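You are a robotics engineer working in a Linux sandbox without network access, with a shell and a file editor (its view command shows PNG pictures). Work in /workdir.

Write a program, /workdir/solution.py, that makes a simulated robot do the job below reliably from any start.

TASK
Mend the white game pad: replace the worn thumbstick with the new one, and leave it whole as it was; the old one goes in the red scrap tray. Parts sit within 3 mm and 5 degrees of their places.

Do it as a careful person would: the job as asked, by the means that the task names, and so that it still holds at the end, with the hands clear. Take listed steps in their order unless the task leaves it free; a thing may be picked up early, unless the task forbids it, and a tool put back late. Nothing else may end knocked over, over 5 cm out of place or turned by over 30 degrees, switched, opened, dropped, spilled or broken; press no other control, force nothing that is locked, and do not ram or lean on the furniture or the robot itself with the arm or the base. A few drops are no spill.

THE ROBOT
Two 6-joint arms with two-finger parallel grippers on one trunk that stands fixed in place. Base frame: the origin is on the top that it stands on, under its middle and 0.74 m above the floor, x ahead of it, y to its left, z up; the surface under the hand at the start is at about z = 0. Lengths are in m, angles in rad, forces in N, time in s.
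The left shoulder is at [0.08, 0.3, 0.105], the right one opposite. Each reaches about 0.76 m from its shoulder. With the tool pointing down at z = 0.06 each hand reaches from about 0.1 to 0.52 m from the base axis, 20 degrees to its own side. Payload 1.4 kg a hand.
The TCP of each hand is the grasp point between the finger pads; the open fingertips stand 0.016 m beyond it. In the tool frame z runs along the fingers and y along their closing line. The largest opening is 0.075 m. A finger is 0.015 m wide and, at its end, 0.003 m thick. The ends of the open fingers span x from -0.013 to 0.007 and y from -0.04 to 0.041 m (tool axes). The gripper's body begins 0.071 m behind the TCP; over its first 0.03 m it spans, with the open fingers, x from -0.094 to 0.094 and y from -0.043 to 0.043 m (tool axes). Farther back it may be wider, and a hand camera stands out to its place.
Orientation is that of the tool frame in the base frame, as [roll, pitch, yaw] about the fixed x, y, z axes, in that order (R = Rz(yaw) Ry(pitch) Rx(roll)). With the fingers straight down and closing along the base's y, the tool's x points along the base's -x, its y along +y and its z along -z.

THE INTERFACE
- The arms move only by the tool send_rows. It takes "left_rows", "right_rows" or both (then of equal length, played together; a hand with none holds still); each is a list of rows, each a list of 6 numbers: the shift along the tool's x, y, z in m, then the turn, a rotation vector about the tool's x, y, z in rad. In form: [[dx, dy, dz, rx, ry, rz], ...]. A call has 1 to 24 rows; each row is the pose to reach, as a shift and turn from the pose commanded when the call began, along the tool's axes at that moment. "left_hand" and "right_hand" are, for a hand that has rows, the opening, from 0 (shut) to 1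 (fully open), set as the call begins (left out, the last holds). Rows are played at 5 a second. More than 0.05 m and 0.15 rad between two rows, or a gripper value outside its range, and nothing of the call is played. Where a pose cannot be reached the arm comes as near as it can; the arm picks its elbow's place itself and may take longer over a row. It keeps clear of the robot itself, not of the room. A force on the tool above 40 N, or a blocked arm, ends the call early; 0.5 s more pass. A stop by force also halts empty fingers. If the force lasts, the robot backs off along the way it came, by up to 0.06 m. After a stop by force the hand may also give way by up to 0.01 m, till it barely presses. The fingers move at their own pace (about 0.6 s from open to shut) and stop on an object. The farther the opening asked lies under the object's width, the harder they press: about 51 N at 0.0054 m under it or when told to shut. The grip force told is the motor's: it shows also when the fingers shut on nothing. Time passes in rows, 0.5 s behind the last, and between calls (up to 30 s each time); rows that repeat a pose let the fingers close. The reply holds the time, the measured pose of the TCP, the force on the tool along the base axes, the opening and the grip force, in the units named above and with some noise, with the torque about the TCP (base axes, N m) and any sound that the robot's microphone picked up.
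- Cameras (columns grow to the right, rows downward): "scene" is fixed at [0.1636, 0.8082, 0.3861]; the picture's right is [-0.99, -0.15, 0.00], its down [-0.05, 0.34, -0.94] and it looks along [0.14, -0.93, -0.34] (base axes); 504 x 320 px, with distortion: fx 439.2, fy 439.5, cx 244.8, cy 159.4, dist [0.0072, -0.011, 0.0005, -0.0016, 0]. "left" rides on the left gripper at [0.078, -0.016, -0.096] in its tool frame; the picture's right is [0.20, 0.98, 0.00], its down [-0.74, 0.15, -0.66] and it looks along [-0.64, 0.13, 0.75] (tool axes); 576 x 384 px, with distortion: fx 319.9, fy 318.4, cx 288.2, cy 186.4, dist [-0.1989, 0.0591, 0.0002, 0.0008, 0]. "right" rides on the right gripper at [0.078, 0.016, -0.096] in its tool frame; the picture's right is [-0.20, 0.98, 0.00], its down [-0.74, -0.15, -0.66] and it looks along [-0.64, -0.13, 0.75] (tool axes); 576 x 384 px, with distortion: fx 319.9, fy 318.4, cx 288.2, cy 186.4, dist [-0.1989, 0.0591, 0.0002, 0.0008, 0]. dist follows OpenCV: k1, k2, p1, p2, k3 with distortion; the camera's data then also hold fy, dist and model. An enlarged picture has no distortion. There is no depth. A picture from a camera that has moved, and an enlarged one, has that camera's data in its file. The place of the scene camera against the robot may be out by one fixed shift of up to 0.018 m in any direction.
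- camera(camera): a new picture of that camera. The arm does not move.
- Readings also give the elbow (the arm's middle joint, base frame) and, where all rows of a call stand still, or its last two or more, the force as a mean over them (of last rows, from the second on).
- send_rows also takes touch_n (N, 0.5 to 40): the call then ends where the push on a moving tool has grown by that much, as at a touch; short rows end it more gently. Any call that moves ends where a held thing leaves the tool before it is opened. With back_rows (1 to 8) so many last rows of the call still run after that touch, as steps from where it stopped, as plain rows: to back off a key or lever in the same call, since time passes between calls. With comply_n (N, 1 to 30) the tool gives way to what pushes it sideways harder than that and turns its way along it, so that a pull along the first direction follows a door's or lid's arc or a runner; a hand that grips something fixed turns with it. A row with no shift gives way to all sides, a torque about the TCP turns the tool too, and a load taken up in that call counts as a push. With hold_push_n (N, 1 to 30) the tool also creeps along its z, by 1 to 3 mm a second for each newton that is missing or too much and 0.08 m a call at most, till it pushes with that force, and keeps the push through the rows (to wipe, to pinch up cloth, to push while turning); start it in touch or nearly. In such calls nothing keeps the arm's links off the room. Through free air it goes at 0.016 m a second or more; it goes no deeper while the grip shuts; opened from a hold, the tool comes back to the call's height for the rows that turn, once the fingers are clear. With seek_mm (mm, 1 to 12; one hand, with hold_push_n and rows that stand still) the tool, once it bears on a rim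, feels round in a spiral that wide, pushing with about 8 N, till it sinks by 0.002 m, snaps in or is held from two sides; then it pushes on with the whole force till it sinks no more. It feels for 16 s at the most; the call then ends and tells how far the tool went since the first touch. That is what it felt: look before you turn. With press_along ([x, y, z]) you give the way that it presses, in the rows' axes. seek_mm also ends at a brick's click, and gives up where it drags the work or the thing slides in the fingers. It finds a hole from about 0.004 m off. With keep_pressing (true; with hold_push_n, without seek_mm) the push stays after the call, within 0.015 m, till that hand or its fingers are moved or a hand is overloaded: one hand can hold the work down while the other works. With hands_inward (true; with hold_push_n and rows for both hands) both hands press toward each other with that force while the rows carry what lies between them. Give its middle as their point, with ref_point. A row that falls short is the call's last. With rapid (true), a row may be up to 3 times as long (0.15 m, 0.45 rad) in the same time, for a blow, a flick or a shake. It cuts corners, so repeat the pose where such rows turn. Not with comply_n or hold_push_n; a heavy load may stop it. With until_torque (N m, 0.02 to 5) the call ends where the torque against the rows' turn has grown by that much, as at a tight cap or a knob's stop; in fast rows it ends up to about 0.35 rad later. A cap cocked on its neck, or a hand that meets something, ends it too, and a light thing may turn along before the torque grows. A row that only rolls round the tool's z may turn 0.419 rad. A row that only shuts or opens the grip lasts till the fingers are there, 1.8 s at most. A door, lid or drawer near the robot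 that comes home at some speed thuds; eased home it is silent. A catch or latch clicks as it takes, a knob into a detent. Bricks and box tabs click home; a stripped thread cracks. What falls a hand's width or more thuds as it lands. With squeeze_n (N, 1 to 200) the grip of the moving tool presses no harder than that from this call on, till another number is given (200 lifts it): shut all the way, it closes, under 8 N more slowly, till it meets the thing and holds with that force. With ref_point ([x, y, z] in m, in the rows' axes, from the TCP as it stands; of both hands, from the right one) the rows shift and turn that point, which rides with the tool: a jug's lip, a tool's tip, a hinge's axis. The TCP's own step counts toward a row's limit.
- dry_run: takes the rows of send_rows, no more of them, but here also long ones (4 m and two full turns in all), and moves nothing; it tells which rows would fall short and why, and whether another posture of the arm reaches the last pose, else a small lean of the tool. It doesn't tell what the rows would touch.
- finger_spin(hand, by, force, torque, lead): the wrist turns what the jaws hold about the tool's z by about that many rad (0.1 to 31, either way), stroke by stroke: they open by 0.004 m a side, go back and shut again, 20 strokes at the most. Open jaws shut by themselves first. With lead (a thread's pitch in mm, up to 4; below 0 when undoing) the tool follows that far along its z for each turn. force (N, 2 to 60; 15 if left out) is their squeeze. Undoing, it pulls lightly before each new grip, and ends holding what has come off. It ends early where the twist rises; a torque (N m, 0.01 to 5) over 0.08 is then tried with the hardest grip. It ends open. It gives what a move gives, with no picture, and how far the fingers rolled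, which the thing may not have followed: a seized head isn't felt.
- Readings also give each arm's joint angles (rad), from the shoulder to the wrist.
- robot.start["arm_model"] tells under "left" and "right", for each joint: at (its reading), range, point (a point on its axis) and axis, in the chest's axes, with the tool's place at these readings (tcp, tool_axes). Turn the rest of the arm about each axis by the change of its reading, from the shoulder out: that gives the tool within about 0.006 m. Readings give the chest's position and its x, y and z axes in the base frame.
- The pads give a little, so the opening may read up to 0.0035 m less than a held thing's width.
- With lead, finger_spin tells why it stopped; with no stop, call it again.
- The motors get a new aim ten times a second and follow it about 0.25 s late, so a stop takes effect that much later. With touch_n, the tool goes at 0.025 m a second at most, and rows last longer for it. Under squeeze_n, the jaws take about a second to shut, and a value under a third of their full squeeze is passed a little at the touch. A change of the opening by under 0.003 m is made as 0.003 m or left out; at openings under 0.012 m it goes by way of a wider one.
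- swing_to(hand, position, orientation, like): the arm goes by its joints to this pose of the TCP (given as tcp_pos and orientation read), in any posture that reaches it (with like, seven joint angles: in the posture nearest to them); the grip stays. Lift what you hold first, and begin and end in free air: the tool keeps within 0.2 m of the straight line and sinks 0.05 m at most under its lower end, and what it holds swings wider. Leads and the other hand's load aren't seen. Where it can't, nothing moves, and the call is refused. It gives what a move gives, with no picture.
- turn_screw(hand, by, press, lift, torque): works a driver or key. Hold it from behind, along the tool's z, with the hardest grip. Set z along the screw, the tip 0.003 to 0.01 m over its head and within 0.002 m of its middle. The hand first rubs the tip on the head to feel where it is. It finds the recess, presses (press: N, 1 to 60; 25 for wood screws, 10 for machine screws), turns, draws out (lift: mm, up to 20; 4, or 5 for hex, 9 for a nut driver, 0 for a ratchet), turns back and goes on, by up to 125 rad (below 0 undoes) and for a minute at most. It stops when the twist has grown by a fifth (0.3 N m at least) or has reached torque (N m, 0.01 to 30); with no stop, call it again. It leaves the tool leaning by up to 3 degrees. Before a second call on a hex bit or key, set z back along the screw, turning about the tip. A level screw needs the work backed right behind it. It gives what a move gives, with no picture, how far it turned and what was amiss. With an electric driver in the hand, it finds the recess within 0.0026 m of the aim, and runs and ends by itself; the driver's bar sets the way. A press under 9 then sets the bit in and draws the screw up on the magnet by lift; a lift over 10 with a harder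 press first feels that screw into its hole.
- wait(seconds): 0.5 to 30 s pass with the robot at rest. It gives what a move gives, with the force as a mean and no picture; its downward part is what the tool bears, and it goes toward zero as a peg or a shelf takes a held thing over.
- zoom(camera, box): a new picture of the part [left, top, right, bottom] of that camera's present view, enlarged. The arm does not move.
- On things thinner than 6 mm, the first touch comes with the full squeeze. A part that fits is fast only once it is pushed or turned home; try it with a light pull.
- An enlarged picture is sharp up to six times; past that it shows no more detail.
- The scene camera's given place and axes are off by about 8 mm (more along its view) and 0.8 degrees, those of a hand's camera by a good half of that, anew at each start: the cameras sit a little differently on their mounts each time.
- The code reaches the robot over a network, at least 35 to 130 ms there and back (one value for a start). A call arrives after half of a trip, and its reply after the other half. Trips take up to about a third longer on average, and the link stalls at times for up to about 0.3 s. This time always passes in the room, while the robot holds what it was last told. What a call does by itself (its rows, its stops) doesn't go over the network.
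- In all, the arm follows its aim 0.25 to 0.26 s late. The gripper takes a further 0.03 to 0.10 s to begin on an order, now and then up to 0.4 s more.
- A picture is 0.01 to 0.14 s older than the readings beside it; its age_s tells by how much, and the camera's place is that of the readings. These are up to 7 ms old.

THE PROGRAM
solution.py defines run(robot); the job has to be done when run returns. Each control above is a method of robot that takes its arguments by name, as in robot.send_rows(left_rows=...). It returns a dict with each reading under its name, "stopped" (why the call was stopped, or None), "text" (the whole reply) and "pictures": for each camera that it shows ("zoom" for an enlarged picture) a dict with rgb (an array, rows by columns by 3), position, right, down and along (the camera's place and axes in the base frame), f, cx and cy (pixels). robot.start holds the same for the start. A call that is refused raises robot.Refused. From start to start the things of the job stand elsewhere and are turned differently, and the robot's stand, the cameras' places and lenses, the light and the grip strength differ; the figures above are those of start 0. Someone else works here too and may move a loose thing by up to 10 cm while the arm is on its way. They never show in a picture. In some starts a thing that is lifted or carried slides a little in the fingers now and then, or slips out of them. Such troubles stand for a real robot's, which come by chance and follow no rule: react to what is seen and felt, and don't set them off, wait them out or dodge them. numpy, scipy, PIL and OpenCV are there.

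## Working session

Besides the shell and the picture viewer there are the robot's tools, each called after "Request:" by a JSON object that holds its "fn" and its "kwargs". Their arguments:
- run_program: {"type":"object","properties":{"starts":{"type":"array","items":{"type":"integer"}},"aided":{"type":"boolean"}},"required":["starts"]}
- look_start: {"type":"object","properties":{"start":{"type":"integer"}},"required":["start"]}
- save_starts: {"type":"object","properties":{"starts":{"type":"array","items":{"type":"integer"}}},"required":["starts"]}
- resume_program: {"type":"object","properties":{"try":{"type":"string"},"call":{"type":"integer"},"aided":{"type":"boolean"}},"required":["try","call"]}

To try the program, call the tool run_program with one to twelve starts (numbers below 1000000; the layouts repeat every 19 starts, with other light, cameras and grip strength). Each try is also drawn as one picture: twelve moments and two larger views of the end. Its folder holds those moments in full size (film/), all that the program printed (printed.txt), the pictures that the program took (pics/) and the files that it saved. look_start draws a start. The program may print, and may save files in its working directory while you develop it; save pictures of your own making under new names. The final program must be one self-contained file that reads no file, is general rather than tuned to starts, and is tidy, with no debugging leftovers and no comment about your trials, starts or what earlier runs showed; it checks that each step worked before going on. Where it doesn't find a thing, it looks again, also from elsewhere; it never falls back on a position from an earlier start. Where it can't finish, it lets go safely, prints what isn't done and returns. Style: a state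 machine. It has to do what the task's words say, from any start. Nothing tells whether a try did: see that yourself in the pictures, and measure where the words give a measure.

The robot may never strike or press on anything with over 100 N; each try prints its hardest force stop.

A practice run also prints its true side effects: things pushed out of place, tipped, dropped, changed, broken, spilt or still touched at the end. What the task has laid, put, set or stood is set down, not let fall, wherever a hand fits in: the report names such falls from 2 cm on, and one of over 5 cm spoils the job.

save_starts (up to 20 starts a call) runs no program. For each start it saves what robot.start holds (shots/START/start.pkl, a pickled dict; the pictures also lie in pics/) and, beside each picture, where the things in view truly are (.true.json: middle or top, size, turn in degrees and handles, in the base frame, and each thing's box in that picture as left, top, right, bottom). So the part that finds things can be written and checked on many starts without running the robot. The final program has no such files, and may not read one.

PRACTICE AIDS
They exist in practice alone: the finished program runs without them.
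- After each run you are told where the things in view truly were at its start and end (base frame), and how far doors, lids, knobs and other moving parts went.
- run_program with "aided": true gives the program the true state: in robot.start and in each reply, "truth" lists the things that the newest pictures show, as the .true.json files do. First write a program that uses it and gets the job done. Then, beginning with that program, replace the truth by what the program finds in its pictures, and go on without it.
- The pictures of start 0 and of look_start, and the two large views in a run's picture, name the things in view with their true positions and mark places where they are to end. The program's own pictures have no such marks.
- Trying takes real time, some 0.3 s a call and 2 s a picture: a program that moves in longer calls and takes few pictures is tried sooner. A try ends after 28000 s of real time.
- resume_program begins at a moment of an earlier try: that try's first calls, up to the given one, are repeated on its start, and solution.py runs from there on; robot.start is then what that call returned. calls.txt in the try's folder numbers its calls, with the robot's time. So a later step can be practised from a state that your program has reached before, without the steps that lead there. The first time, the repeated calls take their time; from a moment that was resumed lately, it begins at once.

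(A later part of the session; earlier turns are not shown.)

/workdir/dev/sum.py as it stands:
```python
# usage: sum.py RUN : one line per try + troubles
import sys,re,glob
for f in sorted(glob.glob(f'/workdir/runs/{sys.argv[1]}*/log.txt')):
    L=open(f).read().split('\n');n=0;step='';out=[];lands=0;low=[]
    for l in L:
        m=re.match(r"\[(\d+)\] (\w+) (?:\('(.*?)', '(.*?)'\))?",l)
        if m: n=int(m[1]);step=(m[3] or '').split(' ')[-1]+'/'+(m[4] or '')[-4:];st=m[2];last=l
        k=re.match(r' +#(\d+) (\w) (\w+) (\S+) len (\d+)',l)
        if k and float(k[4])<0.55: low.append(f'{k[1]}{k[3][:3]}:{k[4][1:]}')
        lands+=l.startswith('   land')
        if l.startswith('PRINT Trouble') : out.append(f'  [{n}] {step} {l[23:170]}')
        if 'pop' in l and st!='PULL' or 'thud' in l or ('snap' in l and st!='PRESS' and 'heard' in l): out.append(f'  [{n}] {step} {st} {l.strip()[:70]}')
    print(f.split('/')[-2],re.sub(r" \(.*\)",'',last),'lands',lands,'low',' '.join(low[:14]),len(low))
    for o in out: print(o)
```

Request:
{"fn": "run_program", "kwargs": {"starts": [66,67,68,69,70,71,72,73,74,75,76,77]}}

```text
start 66: the program ran to its end; ended at 813 s after 515 calls; force stops 0; side effects: none; picture: runs/057_start66/film.png
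truly, at the start (base frame, m): game pad body middle [0.405, 0.182, 0.029], turned -75.0 degrees; thumbstick middle [0.275, -0.045, 0.027], turned -90.0 degrees; thumbstick middle [0.427, 0.161, 0.041], turned -75.0 degrees; stick bracket middle [0.425, 0.187, 0.029], turned -75.0 degrees; face plate middle [0.427, 0.188, 0.033], turned -75.0 degrees; direction cross middle [0.423, 0.239, 0.051], turned -75.0 degrees; button disc middle [0.449, 0.141, 0.052], turned -75.0 degrees; worn thumbstick middle [0.414, 0.211, 0.041], turned -75.0 degrees; red scrap tray top [0.355, -0.14, 0.01], turned -90.0 degrees; red scrap tray middle [0.355, -0.14, 0.019], turned -90.0 degrees; beige work mat middle [0.355, 0.115, 0.003], turned -90.0 degrees; white usb plug middle [0.436, 0.6, 0.006], turned -180.0 degrees; white usb plug middle [0.474, 0.6, 0.006], turned 180.0 degrees; game pad leaflet middle [0.668, 0.087, 0.133], turned -91.0 degrees; yellow network plug middle [0.286, 0.598, 0.007], turned -180.0 degrees; blue usb plug middle [0.511, 0.6, 0.006], turned -180.0 degrees
truly, at the end (base frame, m): game pad body middle [0.401, 0.18, 0.029], turned -75.0 degrees; thumbstick middle [0.409, 0.21, 0.041], turned -75.0 degrees; thumbstick middle [0.423, 0.159, 0.041], turned -75.0 degrees; stick bracket middle [0.42, 0.186, 0.029], turned -75.0 degrees; face plate middle [0.423, 0.186, 0.033], turned -75.0 degrees; direction cross middle [0.418, 0.238, 0.051], turned -75.0 degrees; button disc middle [0.445, 0.139, 0.052], turned -76.0 degrees; worn thumbstick middle [0.358, -0.144, 0.031], turned 0.0 degrees; red scrap tray top [0.355, -0.14, 0.01], turned -90.0 degrees; red scrap tray middle [0.355, -0.14, 0.019], turned -90.0 degrees; beige work mat middle [0.355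, 0.115, 0.003], turned -90.0 degrees; black video plug middle [0.361, 0.6, 0.006], turned -180.0 degrees; black video plug middle [0.399, 0.6, 0.006], turned 180.0 degrees; white usb plug middle [0.436, 0.6, 0.006], turned -180.0 degrees; white usb plug middle [0.474, 0.6, 0.006], turned 180.0 degrees; blue usb plug middle [0.511, 0.6, 0.006], turned -180.0 degrees
Done: new thumbstick aside
Done: game pad to the work place
Done: direction cross aside
Done: button disc aside
Done: face plate aside
Done: lock cap aside
Done: stick bracket aside
Done: sound thumbstick checked
Done: worn thumbstick into the tray
Done: new thumbstick onto its seat
Done: sound thumbstick checked
Done: stick bracket onto its seat
Done: sound thumbstick checked
Done: new thumbstick checked
Done: lock cap onto its seat
Done: face plate onto its seat
Done: direction cross onto its seat
Done: button disc onto its seat
Done: game pad back to its place
The game pad is mended.

start 67: the program ran to its end; ended at 870 s after 511 calls; force stops 0; side effects: none; picture: runs/057_start67/film.png
truly, at the start (base frame, m): game pad body middle [0.342, 0.184, 0.029], turned -136.0 degrees; thumbstick middle [0.335, 0.155, 0.041], turned -136.0 degrees; stick bracket middle [0.356, 0.17, 0.029], turned -136.0 degrees; face plate middle [0.358, 0.168, 0.033], turned -136.0 degrees; direction cross middle [0.401, 0.197, 0.051], turned -136.0 degrees; button disc middle [0.328, 0.126, 0.052], turned -136.0 degrees; worn thumbstick middle [0.372, 0.191, 0.041], turned -136.0 degrees; red scrap tray top [0.355, -0.19, 0.01], turned -90.0 degrees; red scrap tray middle [0.355, -0.19, 0.019], turned -90.0 degrees; beige work mat middle [0.355, 0.065, 0.003], turned -90.0 degrees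; black video plug middle [0.399, 0.55, 0.006], turned 180.0 degrees; white usb plug middle [0.436, 0.55, 0.006], turned -180.0 degrees; black video plug middle [0.361, 0.55, 0.006], turned -180.0 degrees; yellow network plug middle [0.324, 0.548, 0.007], turned 180.0 degrees; white usb plug middle [0.474, 0.55, 0.006], turned 180.0 degrees; blue usb plug middle [0.511, 0.55, 0.006], turned -180.0 degrees
truly, at the end (base frame, m): game pad body middle [0.338, 0.187, 0.029], turned -135.0 degrees; thumbstick middle [0.367, 0.195, 0.041], turned 136.0 degrees; thumbstick middle [0.33, 0.158, 0.041], turned -135.0 degrees; stick bracket middle [0.352, 0.174, 0.029], turned -135.0 degrees; face plate middle [0.354, 0.171, 0.033], turned -134.0 degrees; direction cross middle [0.396, 0.201, 0.052], turned -134.0 degrees; button disc middle [0.325, 0.129, 0.052], turned -134.0 degrees; worn thumbstick middle [0.355, -0.193, 0.031], turned 0.0 degrees; red scrap tray top [0.356, -0.189, 0.01], turned -90.0 degrees; red scrap tray middle [0.356, -0.189, 0.019], turned -90.0 degrees; yellow network plug middle [0.324, 0.548, 0.007], turned 180.0 degrees; black video plug middle [0.361, 0.55, 0.006], turned -180.0 degrees; yellow network plug middle [0.286, 0.548, 0.007], turned -180.0 degrees; black video plug middle [0.399, 0.55, 0.006], turned 180.0 degrees; white usb plug middle [0.436, 0.55, 0.006], turned -180.0 degrees; white usb plug middle [0.474, 0.55, 0.006], turned 180.0 degrees
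Done: new thumbstick aside
Done: game pad to the work place
Done: direction cross aside
Done: button disc aside
Done: face plate aside
Done: lock cap aside
Done: stick bracket aside
Done: sound thumbstick checked
Done: worn thumbstick into the tray
Done: new thumbstick onto its seat
Done: sound thumbstick checked
Done: stick bracket onto its seat
Done: sound thumbstick checked
Done: new thumbstick checked
Done: lock cap onto its seat
Done: face plate onto its seat
Done: direction cross onto its seat
Done: button disc onto its seat
Done: game pad back to its place
The game pad is mended.

start 68: the program ran to its end; ended at 1004 s after 572 calls; force stops 0; side effects: none; picture: runs/057_start68/film.png
truly, at the start (base frame, m): game pad body middle [0.426, 0.082, 0.029], turned -94.0 degrees; thumbstick middle [0.334, -0.024, 0.027], turned -94.0 degrees; thumbstick middle [0.439, 0.054, 0.041], turned -94.0 degrees; stick bracket middle [0.446, 0.08, 0.029], turned -94.0 degrees; face plate middle [0.448, 0.08, 0.033], turned -94.0 degrees; direction cross middle [0.461, 0.13, 0.051], turned -94.0 degrees; button disc middle [0.453, 0.028, 0.052], turned -94.0 degrees; worn thumbstick middle [0.443, 0.106, 0.041], turned -94.0 degrees; red scrap tray top [0.355, -0.14, 0.01], turned -90.0 degrees; red scrap tray middle [0.355, -0.14, 0.019], turned -90.0 degrees; beige work mat middle [0.355, 0.115, 0.003], turned -90.0 degrees; black video plug middle [0.399, 0.6, 0.006], turned 180.0 degrees; black video plug middle [0.361, 0.6, 0.006], turned -180.0 degrees; white usb plug middle [0.436, 0.6, 0.006], turned -180.0 degrees; game pad leaflet middle [0.665, 0.093, 0.133], turned -79.0 degrees; yellow network plug middle [0.324, 0.598,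 0.007], turned 180.0 degrees
truly, at the end (base frame, m): game pad body middle [0.423, 0.072, 0.029], turned -94.0 degrees; thumbstick middle [0.441, 0.097, 0.041], turned -4.0 degrees; thumbstick middle [0.437, 0.045, 0.041], turned -94.0 degrees; stick bracket middle [0.444, 0.07, 0.029], turned -94.0 degrees; face plate middle [0.446, 0.071, 0.033], turned -94.0 degrees; direction cross middle [0.458, 0.121, 0.051], turned -93.0 degrees; button disc middle [0.451, 0.019, 0.052], turned -94.0 degrees; worn thumbstick middle [0.36, -0.143, 0.031], turned 0.0 degrees; red scrap tray top [0.355, -0.14, 0.01], turned -90.0 degrees; red scrap tray middle [0.355, -0.14, 0.019], turned -90.0 degrees; beige work mat middle [0.355, 0.115, 0.003], turned -90.0 degrees; yellow network plug middle [0.324, 0.598, 0.007], turned 180.0 degrees; black video plug middle [0.361, 0.6, 0.006], turned -180.0 degrees; black video plug middle [0.399, 0.6, 0.006], turned 180.0 degrees; white usb plug middle [0.436, 0.6, 0.006], turned -180.0 degrees; white usb plug middle [0.474, 0.6, 0.006], turned 180.0 degrees
Done: new thumbstick aside
Done: game pad to the work place
Done: direction cross aside
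Done: button disc aside
Done: face plate aside
Done: lock cap aside
Done: stick bracket aside
Done: sound thumbstick checked
Done: worn thumbstick into the tray
Done: new thumbstick onto its seat
Done: sound thumbstick checked
Done: stick bracket onto its seat
Done: sound thumbstick checked
Done: new thumbstick checked
Done: lock cap onto its seat
Done: face plate onto its seat
Done: direction cross onto its seat
Done: button disc onto its seat
Done: game pad back to its place
The game pad is mended.

start 69: the program ran to its end; ended at 944 s after 583 calls; force stops 0; side effects: none; picture: runs/057_start69/film.png
truly, at the start (base frame, m): game pad body middle [0.369, 0.054, 0.029], turned -74.0 degrees; thumbstick middle [0.225, -0.045, 0.027], turned -90.0 degrees; thumbstick middle [0.391, 0.034, 0.041], turned -74.0 degrees; face plate middle [0.39, 0.06, 0.033], turned -74.0 degrees; direction cross middle [0.385, 0.112, 0.051], turned -74.0 degrees; button disc middle [0.413, 0.014, 0.052], turned -74.0 degrees; worn thumbstick middle [0.377, 0.084, 0.041], turned -74.0 degrees; red scrap tray middle [0.305, -0.14, 0.019], turned -90.0 degrees; beige work mat middle [0.305, 0.115, 0.003], turned -90.0 degrees; grey work mat middle [0.29, 0.25, -0.128], turned -90.0 degrees; white usb plug middle [0.424, 0.6, 0.006], turned 180.0 degrees; black video plug middle [0.349, 0.6, 0.006], turned 180.0 degrees; blue usb plug middle [0.461, 0.6, 0.006], turned -180.0 degrees; blue usb plug middle [0.499, 0.6, 0.006], turned 180.0 degrees; game pad leaflet middle [0.631, 0.018, 0.133], turned -77.0 degrees; blue work mat middle [0.29, 0.25, -0.259], turned -90.0 degrees
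truly, at the end (base frame, m): game pad body middle [0.369, 0.046, 0.029], turned -73.0 degrees; thumbstick middle [0.377, 0.076, 0.041], turned -73.0 degrees; thumbstick middle [0.391, 0.026, 0.041], turned -73.0 degrees; stick bracket middle [0.388, 0.052, 0.029], turned -74.0 degrees; face plate middle [0.39, 0.053, 0.033], turned -74.0 degrees; direction cross middle [0.384, 0.104, 0.051], turned -74.0 degrees; button disc middle [0.414, 0.007, 0.052], turned -73.0 degrees; worn thumbstick middle [0.305, -0.141, 0.031], turned -2.0 degrees; red scrap tray middle [0.306, -0.139, 0.019], turned -90.0 degrees; beige work mat middle [0.306, 0.116, 0.003], turned -90.0 degrees; grey work mat middle [0.29, 0.25, -0.128], turned -90.0 degrees; black video plug middle [0.349, 0.6, 0.006], turned 180.0 degrees; black video plug middle [0.311, 0.6, 0.006], turned -180.0 degrees; white usb plug middle [0.424, 0.6, 0.006], turned 180.0 degrees; blue usb plug middle [0.461, 0.6, 0.006], turned -180.0 degrees; blue usb plug middle [0.499, 0.6, 0.006], turned 180.0 degrees
Done: new thumbstick aside
Done: game pad to the work place
Done: direction cross aside
Done: button disc aside
Done: face plate aside
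Done: lock cap aside
Done: stick bracket aside
Done: sound thumbstick checked
Done: worn thumbstick into the tray
Done: new thumbstick onto its seat
Done: sound thumbstick checked
Trouble in state 'carry': the stick bracket has slid to the very fingertips
Done: stick bracket aside
Done: sound thumbstick checked
Done: new thumbstick checked
Done: stick bracket onto its seat
Done: sound thumbstick checked
Done: new thumbstick checked
Trouble in state 'carry': the lock cap is not in the fingers as it should be
Done: lock cap onto its seat
Done: face plate onto its seat
Done: direction cross onto its seat
Done: button disc onto its seat
Done: game pad back to its place
The game pad is mended.

start 70: the program ran to its end; ended at 818 s after 520 calls; force stops 0; side effects: none; picture: runs/057_start70/film.png
truly, at the start (base frame, m): game pad body middle [0.356, 0.183, 0.029], turned -93.0 degrees; thumbstick middle [0.225, -0.095, 0.027], turned -90.0 degrees; thumbstick middle [0.37, 0.156, 0.041], turned -93.0 degrees; stick bracket middle [0.376, 0.182, 0.029], turned -93.0 degrees; face plate middle [0.378, 0.182, 0.033], turned -93.0 degrees; direction cross middle [0.39, 0.232, 0.051], turned -93.0 degrees; button disc middle [0.385, 0.13, 0.052], turned -93.0 degrees; worn thumbstick middle [0.373, 0.208, 0.041], turned -93.0 degrees; red scrap tray middle [0.305, -0.19, 0.019], turned -90.0 degrees; game pad leaflet middle [0.615, 0.127, 0.133], turned -97.0 degrees; beige work mat middle [0.305, 0.065, 0.003], turned -90.0 degrees; white usb plug middle [0.386, 0.55, 0.006], turned -180.0 degrees; white usb plug middle [0.424, 0.55, 0.006], turned 180.0 degrees; blue usb plug middle [0.461, 0.55, 0.006], turned -180.0 degrees; blue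 usb plug middle [0.499, 0.55, 0.006], turned 180.0 degrees; white usb lead middle [0.405, 0.671, 0.003]
truly, at the end (base frame, m): game pad body middle [0.348, 0.18, 0.029], turned -92.0 degrees; thumbstick middle [0.365, 0.206, 0.041], turned 178.0 degrees; thumbstick middle [0.363, 0.154, 0.041], turned -92.0 degrees; stick bracket middle [0.368, 0.179, 0.029], turned -92.0 degrees; face plate middle [0.371, 0.18, 0.033], turned -92.0 degrees; direction cross middle [0.381, 0.23, 0.051], turned -92.0 degrees; button disc middle [0.378, 0.128, 0.052], turned -92.0 degrees; worn thumbstick middle [0.306, -0.192, 0.031], turned 1.0 degrees; red scrap tray top [0.305, -0.19, 0.01], turned -90.0 degrees; red scrap tray middle [0.305, -0.19, 0.019], turned -90.0 degrees; white usb plug middle [0.386, 0.55, 0.006], turned -180.0 degrees; white usb plug middle [0.424, 0.55, 0.006], turned 180.0 degrees; blue usb plug middle [0.461, 0.55, 0.006], turned -180.0 degrees; beige work mat middle [0.305, 0.065, 0.003], turned -90.0 degrees; blue usb plug middle [0.499, 0.55, 0.006], turned 180.0 degrees; game pad leaflet middle [0.615, 0.127, 0.133], turned -97.0 degrees
Done: new thumbstick aside
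Done: game pad to the work place
Done: direction cross aside
Done: button disc aside
Done: face plate aside
Done: lock cap aside
Done: stick bracket aside
Done: sound thumbstick checked
Done: worn thumbstick into the tray
Done: new thumbstick onto its seat
Done: sound thumbstick checked
Done: stick bracket onto its seat
Done: sound thumbstick checked
Done: new thumbstick checked
Done: lock cap onto its seat
Done: face plate onto its seat
Done: direction cross onto its seat
Done: button disc onto its seat
Done: game pad back to its place
The game pad is mended.

start 71: the program ran to its end; ended at 1155 s after 657 calls; force stops 0; side effects: none; picture: runs/057_start71/film.png
truly, at the start (base frame, m): game pad body middle [0.341, 0.176, 0.029], turned -110.0 degrees; thumbstick middle [0.337, -0.082, 0.027], turned 136.0 degrees; thumbstick middle [0.346, 0.146, 0.041], turned -110.0 degrees; stick bracket middle [0.359, 0.169, 0.029], turned -110.0 degrees; face plate middle [0.362, 0.168, 0.033], turned -110.0 degrees; direction cross middle [0.388, 0.213, 0.051], turned -110.0 degrees; button disc middle [0.353, 0.117, 0.052], turned -110.0 degrees; worn thumbstick middle [0.364, 0.195, 0.041], turned -110.0 degrees; red scrap tray middle [0.355, -0.19, 0.019], turned -90.0 degrees; beige work mat middle [0.355, 0.065, 0.003], turned -90.0 degrees; black video plug middle [0.399, 0.55, 0.006], turned 180.0 degrees; black video plug middle [0.361, 0.55, 0.006], turned -180.0 degrees; white usb plug middle [0.436, 0.55, 0.006], turned -180.0 degrees; yellow network plug middle [0.324, 0.548, 0.007], turned 180.0 degrees; white usb plug middle [0.474, 0.55, 0.006], turned 180.0 degrees; yellow network plug middle [0.286, 0.548, 0.007],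 turned -180.0 degrees
truly, at the end (base frame, m): game pad body middle [0.336, 0.181, 0.029], turned -110.0 degrees; thumbstick middle [0.359, 0.2, 0.041], turned 160.0 degrees; thumbstick middle [0.342, 0.151, 0.041], turned -110.0 degrees; stick bracket middle [0.355, 0.175, 0.029], turned -110.0 degrees; face plate middle [0.357, 0.173, 0.033], turned -110.0 degrees; direction cross middle [0.382, 0.218, 0.051], turned -109.0 degrees; button disc middle [0.348, 0.122, 0.052], turned -110.0 degrees; worn thumbstick middle [0.353, -0.191, 0.031], turned -1.0 degrees; red scrap tray top [0.356, -0.19, 0.01], turned -90.0 degrees; red scrap tray middle [0.356, -0.19, 0.019], turned -90.0 degrees; yellow network plug middle [0.324, 0.548, 0.007], turned 180.0 degrees; yellow network plug middle [0.286, 0.548, 0.007], turned -180.0 degrees; black video plug middle [0.361, 0.55, 0.006], turned -180.0 degrees; green audio plug middle [0.249, 0.548, 0.006], turned 180.0 degrees; black video plug middle [0.399, 0.55, 0.006], turned 180.0 degrees; green audio plug middle [0.211, 0.548, 0.006], turned -180.0 degrees
Done: new thumbstick aside
Done: game pad to the work place
Done: direction cross aside
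Done: button disc aside
Done: face plate aside
Done: lock cap aside
Done: stick bracket aside
Done: sound thumbstick checked
Done: worn thumbstick into the tray
Done: new thumbstick onto its seat
Done: sound thumbstick checked
Done: stick bracket onto its seat
Done: sound thumbstick checked
Done: new thumbstick checked
Trouble in state 'grasp': the fingers do not get into place around the lock cap
Trouble in state 'grasp': the fingers do not get into place around the lock cap
Trouble in state 'grasp': the fingers do not get into place around the lock cap
Done: lock cap onto its seat
Done: face plate onto its seat
Done: direction cross onto its seat
Done: button disc onto its seat
Done: game pad back to its place
The game pad is mended.

start 72: the program ran to its end; ended at 836 s after 512 calls; force stops 0; side effects: none; picture: runs/057_start72/film.png
truly, at the start (base frame, m): game pad body middle [0.356, 0.108, 0.029], turned -76.0 degrees; thumbstick middle [0.225, -0.045, 0.027], turned -90.0 degrees; thumbstick middle [0.377, 0.087, 0.041], turned -76.0 degrees; stick bracket middle [0.375, 0.113, 0.029], turned -76.0 degrees; face plate middle [0.377, 0.114, 0.033], turned -76.0 degrees; direction cross middle [0.374, 0.165, 0.051], turned -76.0 degrees; button disc middle [0.399, 0.066, 0.052], turned -76.0 degrees; worn thumbstick middle [0.364, 0.137, 0.041], turned -76.0 degrees; red scrap tray middle [0.305, -0.14, 0.019], turned -90.0 degrees; beige work mat middle [0.305, 0.115, 0.003], turned -90.0 degrees; game pad leaflet middle [0.618, 0.059, 0.133], turned -77.0 degrees; white usb plug middle [0.386, 0.6, 0.006], turned -180.0 degrees; white usb plug middle [0.424, 0.6, 0.006], turned 180.0 degrees; blue usb plug middle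 [0.461, 0.6, 0.006], turned -180.0 degrees; blue usb plug middle [0.499, 0.6, 0.006], turned 180.0 degrees
truly, at the end (base frame, m): game pad body middle [0.35, 0.111, 0.029], turned -78.0 degrees; thumbstick middle [0.36, 0.14, 0.041], turned -78.0 degrees; thumbstick middle [0.371, 0.089, 0.041], turned -78.0 degrees; stick bracket middle [0.37, 0.116, 0.029], turned -78.0 degrees; face plate middle [0.372, 0.116, 0.033], turned -78.0 degrees; direction cross middle [0.37, 0.167, 0.051], turned -78.0 degrees; button disc middle [0.391, 0.068, 0.052], turned -78.0 degrees; worn thumbstick middle [0.304, -0.142, 0.031], turned 1.0 degrees; red scrap tray top [0.305, -0.139, 0.01], turned -90.0 degrees; red scrap tray middle [0.305, -0.139, 0.019], turned -90.0 degrees; beige work mat middle [0.305, 0.116, 0.003], turned -90.0 degrees; white usb plug middle [0.386, 0.6, 0.006], turned -180.0 degrees; white usb plug middle [0.424, 0.6, 0.006], turned 180.0 degrees; blue usb plug middle [0.461, 0.6, 0.006], turned -180.0 degrees; blue usb plug middle [0.499, 0.6, 0.006], turned 180.0 degrees; game pad leaflet middle [0.618, 0.059, 0.133], turned -77.0 degrees
Done: new thumbstick aside
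Done: game pad to the work place
Done: direction cross aside
Done: button disc aside
Done: face plate aside
Done: lock cap aside
Done: stick bracket aside
Done: sound thumbstick checked
Done: worn thumbstick into the tray
Done: new thumbstick onto its seat
Done: sound thumbstick checked
Done: stick bracket onto its seat
Done: sound thumbstick checked
Done: new thumbstick checked
Done: lock cap onto its seat
Done: face plate onto its seat
Done: direction cross onto its seat
Done: button disc onto its seat
Done: game pad back to its place
The game pad is mended.

start 73: the program ran to its end; ended at 1013 s after 604 calls; force stops 0; side effects: none; picture: runs/057_start73/film.png
truly, at the start (base frame, m): game pad body middle [0.296, 0.197, 0.029], turned -118.0 degrees; thumbstick middle [0.286, -0.074, 0.027], turned -169.0 degrees; thumbstick middle [0.298, 0.167, 0.041], turned -118.0 degrees; face plate middle [0.316, 0.187, 0.033], turned -118.0 degrees; direction cross middle [0.348, 0.228, 0.051], turned -118.0 degrees; button disc middle [0.3, 0.137, 0.052], turned -118.0 degrees; worn thumbstick middle [0.322, 0.213, 0.041], turned -118.0 degrees; red scrap tray middle [0.305, -0.19, 0.019], turned -90.0 degrees; beige work mat middle [0.305, 0.065, 0.003], turned -90.0 degrees; white usb plug middle [0.386, 0.55, 0.006], turned -180.0 degrees; white usb plug middle [0.424, 0.55, 0.006], turned 180.0 degrees; blue usb plug middle [0.461, 0.55, 0.006], turned -180.0 degrees; blue usb plug middle [0.499, 0.55, 0.006], turned 180.0 degrees; game pad leaflet middle [0.635, -0.057, 0.133], turned -95.0 degrees; green audio plug middle [0.161, 0.548, 0.006], turned -180.0 degrees; white usb lead middle [0.405, 0.671, 0.003]
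truly, at the end (base frame, m): game pad body middle [0.289, 0.201, 0.029], turned -118.0 degrees; thumbstick middle [0.315, 0.216, 0.041], turned -118.0 degrees; thumbstick middle [0.291, 0.17, 0.041], turned -118.0 degrees; stick bracket middle [0.307, 0.192, 0.029], turned -118.0 degrees; face plate middle [0.309, 0.19, 0.033], turned -118.0 degrees; direction cross middle [0.341, 0.231, 0.051], turned -118.0 degrees; button disc middle [0.293, 0.141, 0.052], turned -118.0 degrees; worn thumbstick middle [0.308, -0.187, 0.031], turned -93.0 degrees; red scrap tray top [0.305, -0.189, 0.01], turned -90.0 degrees; red scrap tray middle [0.305, -0.189, 0.019], turned -90.0 degrees; white usb plug middle [0.386, 0.55, 0.006], turned -180.0 degrees; white usb plug middle [0.424, 0.55, 0.006], turned 180.0 degrees; blue usb plug middle [0.461, 0.55, 0.006], turned -180.0 degrees; beige work mat middle [0.305, 0.065, 0.003], turned -90.0 degrees; blue usb plug middle [0.499, 0.55, 0.006], turned 180.0 degrees; yellow network lead middle [0.255, 0.672, 0.003]
Done: new thumbstick aside
Done: game pad to the work place
Done: direction cross aside
Done: button disc aside
Done: face plate aside
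Done: lock cap aside
Done: stick bracket aside
Done: sound thumbstick checked
Done: worn thumbstick into the tray
Done: new thumbstick onto its seat
Done: sound thumbstick checked
Done: stick bracket onto its seat
Done: sound thumbstick checked
Done: new thumbstick checked
Done: lock cap onto its seat
Done: face plate onto its seat
Done: direction cross onto its seat
Done: button disc onto its seat
Done: game pad back to its place
The game pad is mended.

start 74: the program ran to its end; ended at 835 s after 524 calls; force stops 0; side effects: none; picture: runs/057_start74/film.png
truly, at the start (base frame, m): game pad body middle [0.305, 0.192, 0.029], turned -119.0 degrees; thumbstick middle [0.225, -0.095, 0.027], turned -90.0 degrees; thumbstick middle [0.306, 0.162, 0.041], turned -119.0 degrees; face plate middle [0.325, 0.181, 0.033], turned -119.0 degrees; direction cross middle [0.357, 0.221, 0.051], turned -119.0 degrees; button disc middle [0.308, 0.132, 0.052], turned -119.0 degrees; worn thumbstick middle [0.331, 0.207, 0.041], turned -119.0 degrees; red scrap tray middle [0.305, -0.19, 0.019], turned -90.0 degrees; beige work mat middle [0.305, 0.065, 0.003], turned -90.0 degrees; white usb plug middle [0.386, 0.55, 0.006], turned -180.0 degrees; white usb plug middle [0.424, 0.55, 0.006], turned 180.0 degrees; blue usb plug middle [0.461, 0.55, 0.006], turned -180.0 degrees; black video plug middle [0.311, 0.55, 0.006], turned -180.0 degrees; blue usb plug middle [0.499, 0.55, 0.006], turned 180.0 degrees; game pad leaflet middle [0.614, 0.022, 0.133], turned -100.0 degrees; white usb lead middle [0.405, 0.671, 0.003]
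truly, at the end (base frame, m): game pad body middle [0.304, 0.191, 0.029], turned -118.0 degrees; thumbstick middle [0.33, 0.206, 0.041], turned -118.0 degrees; thumbstick middle [0.305, 0.161, 0.041], turned -118.0 degrees; stick bracket middle [0.321, 0.181, 0.029], turned -118.0 degrees; face plate middle [0.323, 0.181, 0.033], turned -118.0 degrees; direction cross middle [0.356, 0.221, 0.051], turned -118.0 degrees; button disc middle [0.307, 0.132, 0.052], turned -118.0 degrees; worn thumbstick middle [0.289, -0.19, 0.031], turned 1.0 degrees; red scrap tray top [0.305, -0.19, 0.01], turned -90.0 degrees; red scrap tray middle [0.305, -0.19, 0.019], turned -90.0 degrees; black video plug middle [0.311, 0.55, 0.006], turned -180.0 degrees; white usb plug middle [0.386, 0.55, 0.006], turned -180.0 degrees; white usb plug middle [0.424, 0.55, 0.006], turned 180.0 degrees; blue usb plug middle [0.461, 0.55, 0.006], turned -180.0 degrees; beige work mat middle [0.305, 0.065, 0.003], turned -90.0 degrees; blue usb plug middle [0.499, 0.55, 0.006], turned 180.0 degrees
Done: new thumbstick aside
Done: game pad to the work place
Done: direction cross aside
Done: button disc aside
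Done: face plate aside
Done: lock cap aside
Done: stick bracket aside
Done: sound thumbstick checked
Done: worn thumbstick into the tray
Done: new thumbstick onto its seat
Done: sound thumbstick checked
Done: stick bracket onto its seat
Done: sound thumbstick checked
Done: new thumbstick checked
Done: lock cap onto its seat
Done: face plate onto its seat
Done: direction cross onto its seat
Done: button disc onto its seat
Done: game pad back to its place
The game pad is mended.

start 75: the program ran to its end; ended at 673 s after 382 calls; force stops 0; side effects: none; picture: runs/057_start75/film.png
truly, at the start (base frame, m): game pad body middle [0.406, 0.095, 0.029], turned -109.0 degrees; thumbstick middle [0.275, -0.045, 0.027], turned -90.0 degrees; stick bracket middle [0.425, 0.089, 0.029], turned -109.0 degrees; face plate middle [0.428, 0.088, 0.033], turned -109.0 degrees; direction cross middle [0.453, 0.133, 0.051], turned -109.0 degrees; button disc middle [0.42, 0.037, 0.052], turned -109.0 degrees; worn thumbstick middle [0.43, 0.115, 0.041], turned -109.0 degrees; red scrap tray top [0.355, -0.14, 0.01], turned -90.0 degrees; red scrap tray middle [0.355, -0.14, 0.019], turned -90.0 degrees; beige work mat middle [0.355, 0.115, 0.003], turned -90.0 degrees; grey work mat middle [0.34, 0.25, -0.128], turned -90.0 degrees; black video plug middle [0.399, 0.6, 0.006], turned 180.0 degrees; white usb plug middle [0.436, 0.6, 0.006], turned -180.0 degrees; white usb plug middle [0.474, 0.6, 0.006], turned 180.0 degrees; blue usb plug middle [0.511, 0.6, 0.006], turned -180.0 degrees; blue usb plug middle [0.549, 0.6, 0.006], turned 180.0 degrees
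truly, at the end (base frame, m): game pad body middle [0.319, 0.06, 0.029], turned -33.0 degrees; thumbstick middle [0.305, 0.087, 0.041], turned -33.0 degrees; thumbstick middle [0.349, 0.059, 0.041], turned -33.0 degrees; stick bracket middle [0.329, 0.077, 0.029], turned -33.0 degrees; lock cap middle [0.28, 0.302, 0.011], turned -34.0 degrees; face plate middle [0.368, 0.192, 0.019], turned -33.0 degrees; direction cross middle [0.257, 0.189, 0.011], turned -32.0 degrees; worn thumbstick middle [0.354, -0.137, 0.031], turned 2.0 degrees; red scrap tray top [0.356, -0.139, 0.01], turned -90.0 degrees; red scrap tray middle [0.356, -0.139, 0.019], turned -90.0 degrees; beige work mat middle [0.356, 0.116, 0.003], turned -90.0 degrees; grey work mat middle [0.34, 0.25, -0.128], turned -90.0 degrees; black video plug middle [0.399, 0.6, 0.006], turned 180.0 degrees; white usb plug middle [0.436, 0.6, 0.006], turned -180.0 degrees; white usb plug middle [0.474, 0.6, 0.006], turned 180.0 degrees; blue usb plug middle [0.511, 0.6, 0.006], turned -180.0 degrees
Done: new thumbstick aside
Done: game pad to the work place
Done: direction cross aside
Done: button disc aside
Done: face plate aside
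Done: lock cap aside
Done: stick bracket aside
Done: sound thumbstick checked
Done: worn thumbstick into the tray
Done: new thumbstick onto its seat
Done: sound thumbstick checked
Done: stick bracket onto its seat
Done: sound thumbstick checked
Done: new thumbstick checked
Trouble in state 'carry': the lock cap is not in the fingers as it should be
Trouble in state 'carry': the lock cap is not in the fingers as it should be
Trouble in state 'carry': the lock cap is not in the fingers as it should be
Trouble in state 'carry': the lock cap is not in the fingers as it should be
Trouble in state 'carry': the lock cap is not in the fingers as it should be
Trouble in state 'carry': the lock cap is not in the fingers as it should be
Not done: lock cap onto its seat
Not done: face plate onto its seat
Not done: direction cross onto its seat
Not done: button disc onto its seat
Not done: game pad back to its place

start 76: the program ran to its end; ended at 857 s after 280 calls; force stops 0; side effects: none; picture: runs/057_start76/film.png
truly, at the start (base frame, m): game pad body middle [0.262, 0.23, 0.029], turned -82.0 degrees; thumbstick middle [0.225, -0.045, 0.027], turned -90.0 degrees; thumbstick middle [0.281, 0.206, 0.041], turned -82.0 degrees; face plate middle [0.285, 0.233, 0.033], turned -82.0 degrees; direction cross middle [0.287, 0.285, 0.051], turned -82.0 degrees; button disc middle [0.301, 0.184, 0.052], turned -82.0 degrees; worn thumbstick middle [0.274, 0.258, 0.041], turned -82.0 degrees; red scrap tray middle [0.305, -0.14, 0.019], turned -90.0 degrees; beige work mat middle [0.305, 0.115, 0.003], turned -90.0 degrees; game pad leaflet middle [0.589, 0.149, 0.133], turned -93.0 degrees; white usb plug middle [0.424, 0.6, 0.006], turned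 180.0 degrees; blue usb plug middle [0.461, 0.6, 0.006], turned -180.0 degrees; blue usb plug middle [0.499, 0.6, 0.006], turned 180.0 degrees
truly, at the end (base frame, m): game pad body middle [0.318, 0.068, 0.029], turned -35.0 degrees; thumbstick middle [0.226, -0.044, 0.027], turned -90.0 degrees; thumbstick middle [0.335, 0.075, 0.031], turned 146.0 degrees; stick bracket middle [0.382, 0.295, 0.01], turned -35.0 degrees; lock cap middle [0.278, 0.301, 0.011], turned -35.0 degrees; face plate middle [0.367, 0.194, 0.019], turned -35.0 degrees; direction cross middle [0.255, 0.193, 0.011], turned -35.0 degrees; button disc middle [0.218, 0.214, 0.011], turned -35.0 degrees; worn thumbstick middle [0.306, 0.095, 0.041], turned -35.0 degrees; red scrap tray middle [0.306, -0.139, 0.019], turned -90.0 degrees; beige work mat middle [0.306, 0.116, 0.003], turned -90.0 degrees; game pad leaflet middle [0.589, 0.149, 0.133], turned -93.0 degrees; white usb plug middle [0.424, 0.6, 0.006], turned 180.0 degrees; blue usb plug middle [0.461, 0.6, 0.006], turned -180.0 degrees; blue usb plug middle [0.499, 0.6, 0.006], turned 180.0 degrees; blue usb lead middle [0.48, 0.722, 0.003]
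Done: new thumbstick aside
Done: game pad to the work place
Done: direction cross aside
Done: button disc aside
Done: face plate aside
Done: lock cap aside
Done: stick bracket aside
Trouble in state 'review': the sound thumbstick is not on its seat
Trouble in state 'plan_pinch': the fingers cannot get at the sound thumbstick
Trouble in state 'plan_pinch': the fingers cannot get at the sound thumbstick
Trouble in state 'plan_pinch': the fingers cannot get at the sound thumbstick
Trouble in state 'plan_pinch': the fingers cannot get at the sound thumbstick
Trouble in state 'plan_pinch': the fingers cannot get at the sound thumbstick
Not done: sound thumbstick aside
Not done: sound thumbstick onto its seat
Not done: sound thumbstick checked
Not done: worn thumbstick into the tray
Not done: new thumbstick onto its seat
Not done: sound thumbstick checked
Not done: stick bracket onto its seat
Not done: sound thumbstick checked
Not done: new thumbstick checked
Not done: lock cap onto its seat
Not done: face plate onto its seat
Not done: direction cross onto its seat
Not done: button disc onto its seat
Not done: game pad back to its place

start 77: the program ran to its end; ended at 846 s after 533 calls; force stops 0; side effects: none; picture: runs/057_start77/film.png
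truly, at the start (base frame, m): game pad body middle [0.312, 0.154, 0.029], turned -68.0 degrees; thumbstick middle [0.275, -0.145, 0.027], turned -90.0 degrees; thumbstick middle [0.336, 0.136, 0.041], turned -68.0 degrees; face plate middle [0.333, 0.162, 0.033], turned -68.0 degrees; direction cross middle [0.322, 0.213, 0.051], turned -68.0 degrees; button disc middle [0.36, 0.119, 0.052], turned -68.0 degrees; worn thumbstick middle [0.317, 0.184, 0.041], turned -68.0 degrees; red scrap tray top [0.355, -0.24, 0.01], turned -90.0 degrees; red scrap tray middle [0.355, -0.24, 0.019], turned -90.0 degrees; black video plug middle [0.399, 0.5, 0.006], turned 180.0 degrees; black video plug middle [0.361, 0.5, 0.006], turned -180.0 degrees; white usb plug middle [0.436, 0.5, 0.006], turned -180.0 degrees; yellow network plug middle [0.324, 0.498, 0.007], turned 180.0 degrees; white usb plug middle [0.474, 0.5, 0.006], turned 180.0 degrees; yellow network plug middle [0.286, 0.498, 0.007], turned -180.0 degrees; blue usb plug middle [0.511, 0.5, 0.006], turned -180.0 degrees
truly, at the end (base frame, m): game pad body middle [0.309, 0.156, 0.029], turned -70.0 degrees; thumbstick middle [0.314, 0.186, 0.041], turned -70.0 degrees; thumbstick middle [0.332, 0.137, 0.041], turned -70.0 degrees; stick bracket middle [0.328, 0.164, 0.029], turned -70.0 degrees; face plate middle [0.33, 0.164, 0.033], turned -70.0 degrees; direction cross middle [0.321, 0.215, 0.051], turned -69.0 degrees; button disc middle [0.356, 0.119, 0.052], turned -70.0 degrees; worn thumbstick middle [0.354, -0.241, 0.031], turned 0.0 degrees; red scrap tray top [0.355, -0.239, 0.01], turned -90.0 degrees; red scrap tray middle [0.355, -0.239, 0.019], turned -90.0 degrees; yellow network plug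 middle [0.324, 0.498, 0.007], turned 180.0 degrees; black video plug middle [0.361, 0.5, 0.006], turned -180.0 degrees; yellow network plug middle [0.286, 0.498, 0.007], turned -180.0 degrees; black video plug middle [0.399, 0.5, 0.006], turned 180.0 degrees; green audio plug middle [0.249, 0.498, 0.006], turned 180.0 degrees; white usb plug middle [0.436, 0.5, 0.006], turned -180.0 degrees
Done: new thumbstick aside
Done: game pad to the work place
Done: direction cross aside
Done: button disc aside
Done: face plate aside
Done: lock cap aside
Done: stick bracket aside
Done: sound thumbstick checked
Done: worn thumbstick into the tray
Done: new thumbstick onto its seat
Done: sound thumbstick checked
Done: stick bracket onto its seat
Done: sound thumbstick checked
Done: new thumbstick checked
Done: lock cap onto its seat
Done: face plate onto its seat
Done: direction cross onto its seat
Done: button disc onto its seat
Done: game pad back to its place
The game pad is mended.
```

```bash
cd /workdir; python3 dev/sum.py 057; wc -l src/*.py
```

```text
057_start66 [514] FINISH  t=808 real=1187 lands 51 low 74cro:.52 128pad:.47 276bra:.50 408cro:.53 422cro:.00 447dis:.33 6
057_start67 [508] FINISH  t=860 real=1266 lands 66 low  0
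  [339] cap/seat RELEASE call 342 send_rows ['heard: snap'] None
  [474] disc/seat PRESS call 483 send_rows ['heard: pop'] None
057_start68 [570] FINISH  t=996 real=1586 lands 68 low 9pad:.19 10pad:.13 11pad:.18 15pad:.15 16pad:.19 17pad:.15 276thu:.05 388cap:.07 388cap:.00 388cap:.00 10
057_start69 [581] FINISH  t=937 real=1393 lands 69 low 15thu:.25 16thu:.21 17thu:.14 18thu:.13 250thu:.51 256thu:.41 364cap:.20 7
  [290] bracket/seat 'carry': the stick bracket has slid to the very fingertips
  [360] cap/seat 'carry': the lock cap is not in the fingers as it should be
057_start70 [518] FINISH  t=811 real=1221 lands 67 low  0
  [475] disc/seat FIT call 489 send_rows ['heard: snap'] None
057_start71 [655] FINISH  t=1148 real=1721 lands 99 low  0
  [353] cap/seat 'grasp': the fingers do not get into place around the lock cap
  [386] cap/seat 'grasp': the fingers do not get into place around the lock cap
  [418] cap/seat 'grasp': the fingers do not get into place around the lock cap
057_start72 [510] FINISH  t=830 real=1215 lands 76 low 15thu:.14 1
  [349] cap/seat RELEASE call 352 send_rows ['heard: snap'] None
  [466] disc/seat FIT call 480 send_rows ['heard: snap'] None
057_start73 [601] FINISH  t=1005 real=1511 lands 99 low 15thu:.50 16thu:.20 17thu:.22 18thu:.11 521dis:.33 5
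057_start74 [521] FINISH  t=827 real=1240 lands 60 low 350cap:.08 350cap:.00 350cap:.00 3
057_start75 [374] GIVE_UP t=658 real=1025 lands 42 low 268thu:.25 364cap:.14 366cap:.11 368cap:.09 370cap:.10 372cap:.11 374cap:.09 7
  [360] cap/seat 'carry': the lock cap is not in the fingers as it should be
  [364] cap/seat 'carry': the lock cap is not in the fingers as it should be
  [366] cap/seat 'carry': the lock cap is not in the fingers as it should be
  [368] cap/seat 'carry': the lock cap is not in the fingers as it should be
  [370] cap/seat 'carry': the lock cap is not in the fingers as it should be
  [372] cap/seat 'carry': the lock cap is not in the fingers as it should be
057_start76 [276] GIVE_UP t=777 real=1652 lands 20 low 213thu:.20 219thu:.17 231thu:.21 243thu:.22 258thu:.18 270thu:.22 6
  [209] thumbstick/cked 'review': the sound thumbstick is not on its seat
  [225] thumbstick/side 'plan_pinch': the fingers cannot get at the sound thumbstick
  [237] thumbstick/side 'plan_pinch': the fingers cannot get at the sound thumbstick
  [252] thumbstick/side 'plan_pinch': the fingers cannot get at the sound thumbstick
  [264] thumbstick/side 'plan_pinch': the fingers cannot get at the sound thumbstick
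  [276] thumbstick/side 'plan_pinch': the fingers cannot get at the sound thumbstick
057_start77 [531] FINISH  t=840 real=1242 lands 58 low 359cap:.00 359cap:.00 359cap:.00 3
  110 src/a_geom.py
  157 src/b_shape.py
  224 src/c_parts.py
  190 src/d_view.py
  339 src/e_arm.py
  407 src/f_bench.py
  554 src/g_job.py
 1981 total
```

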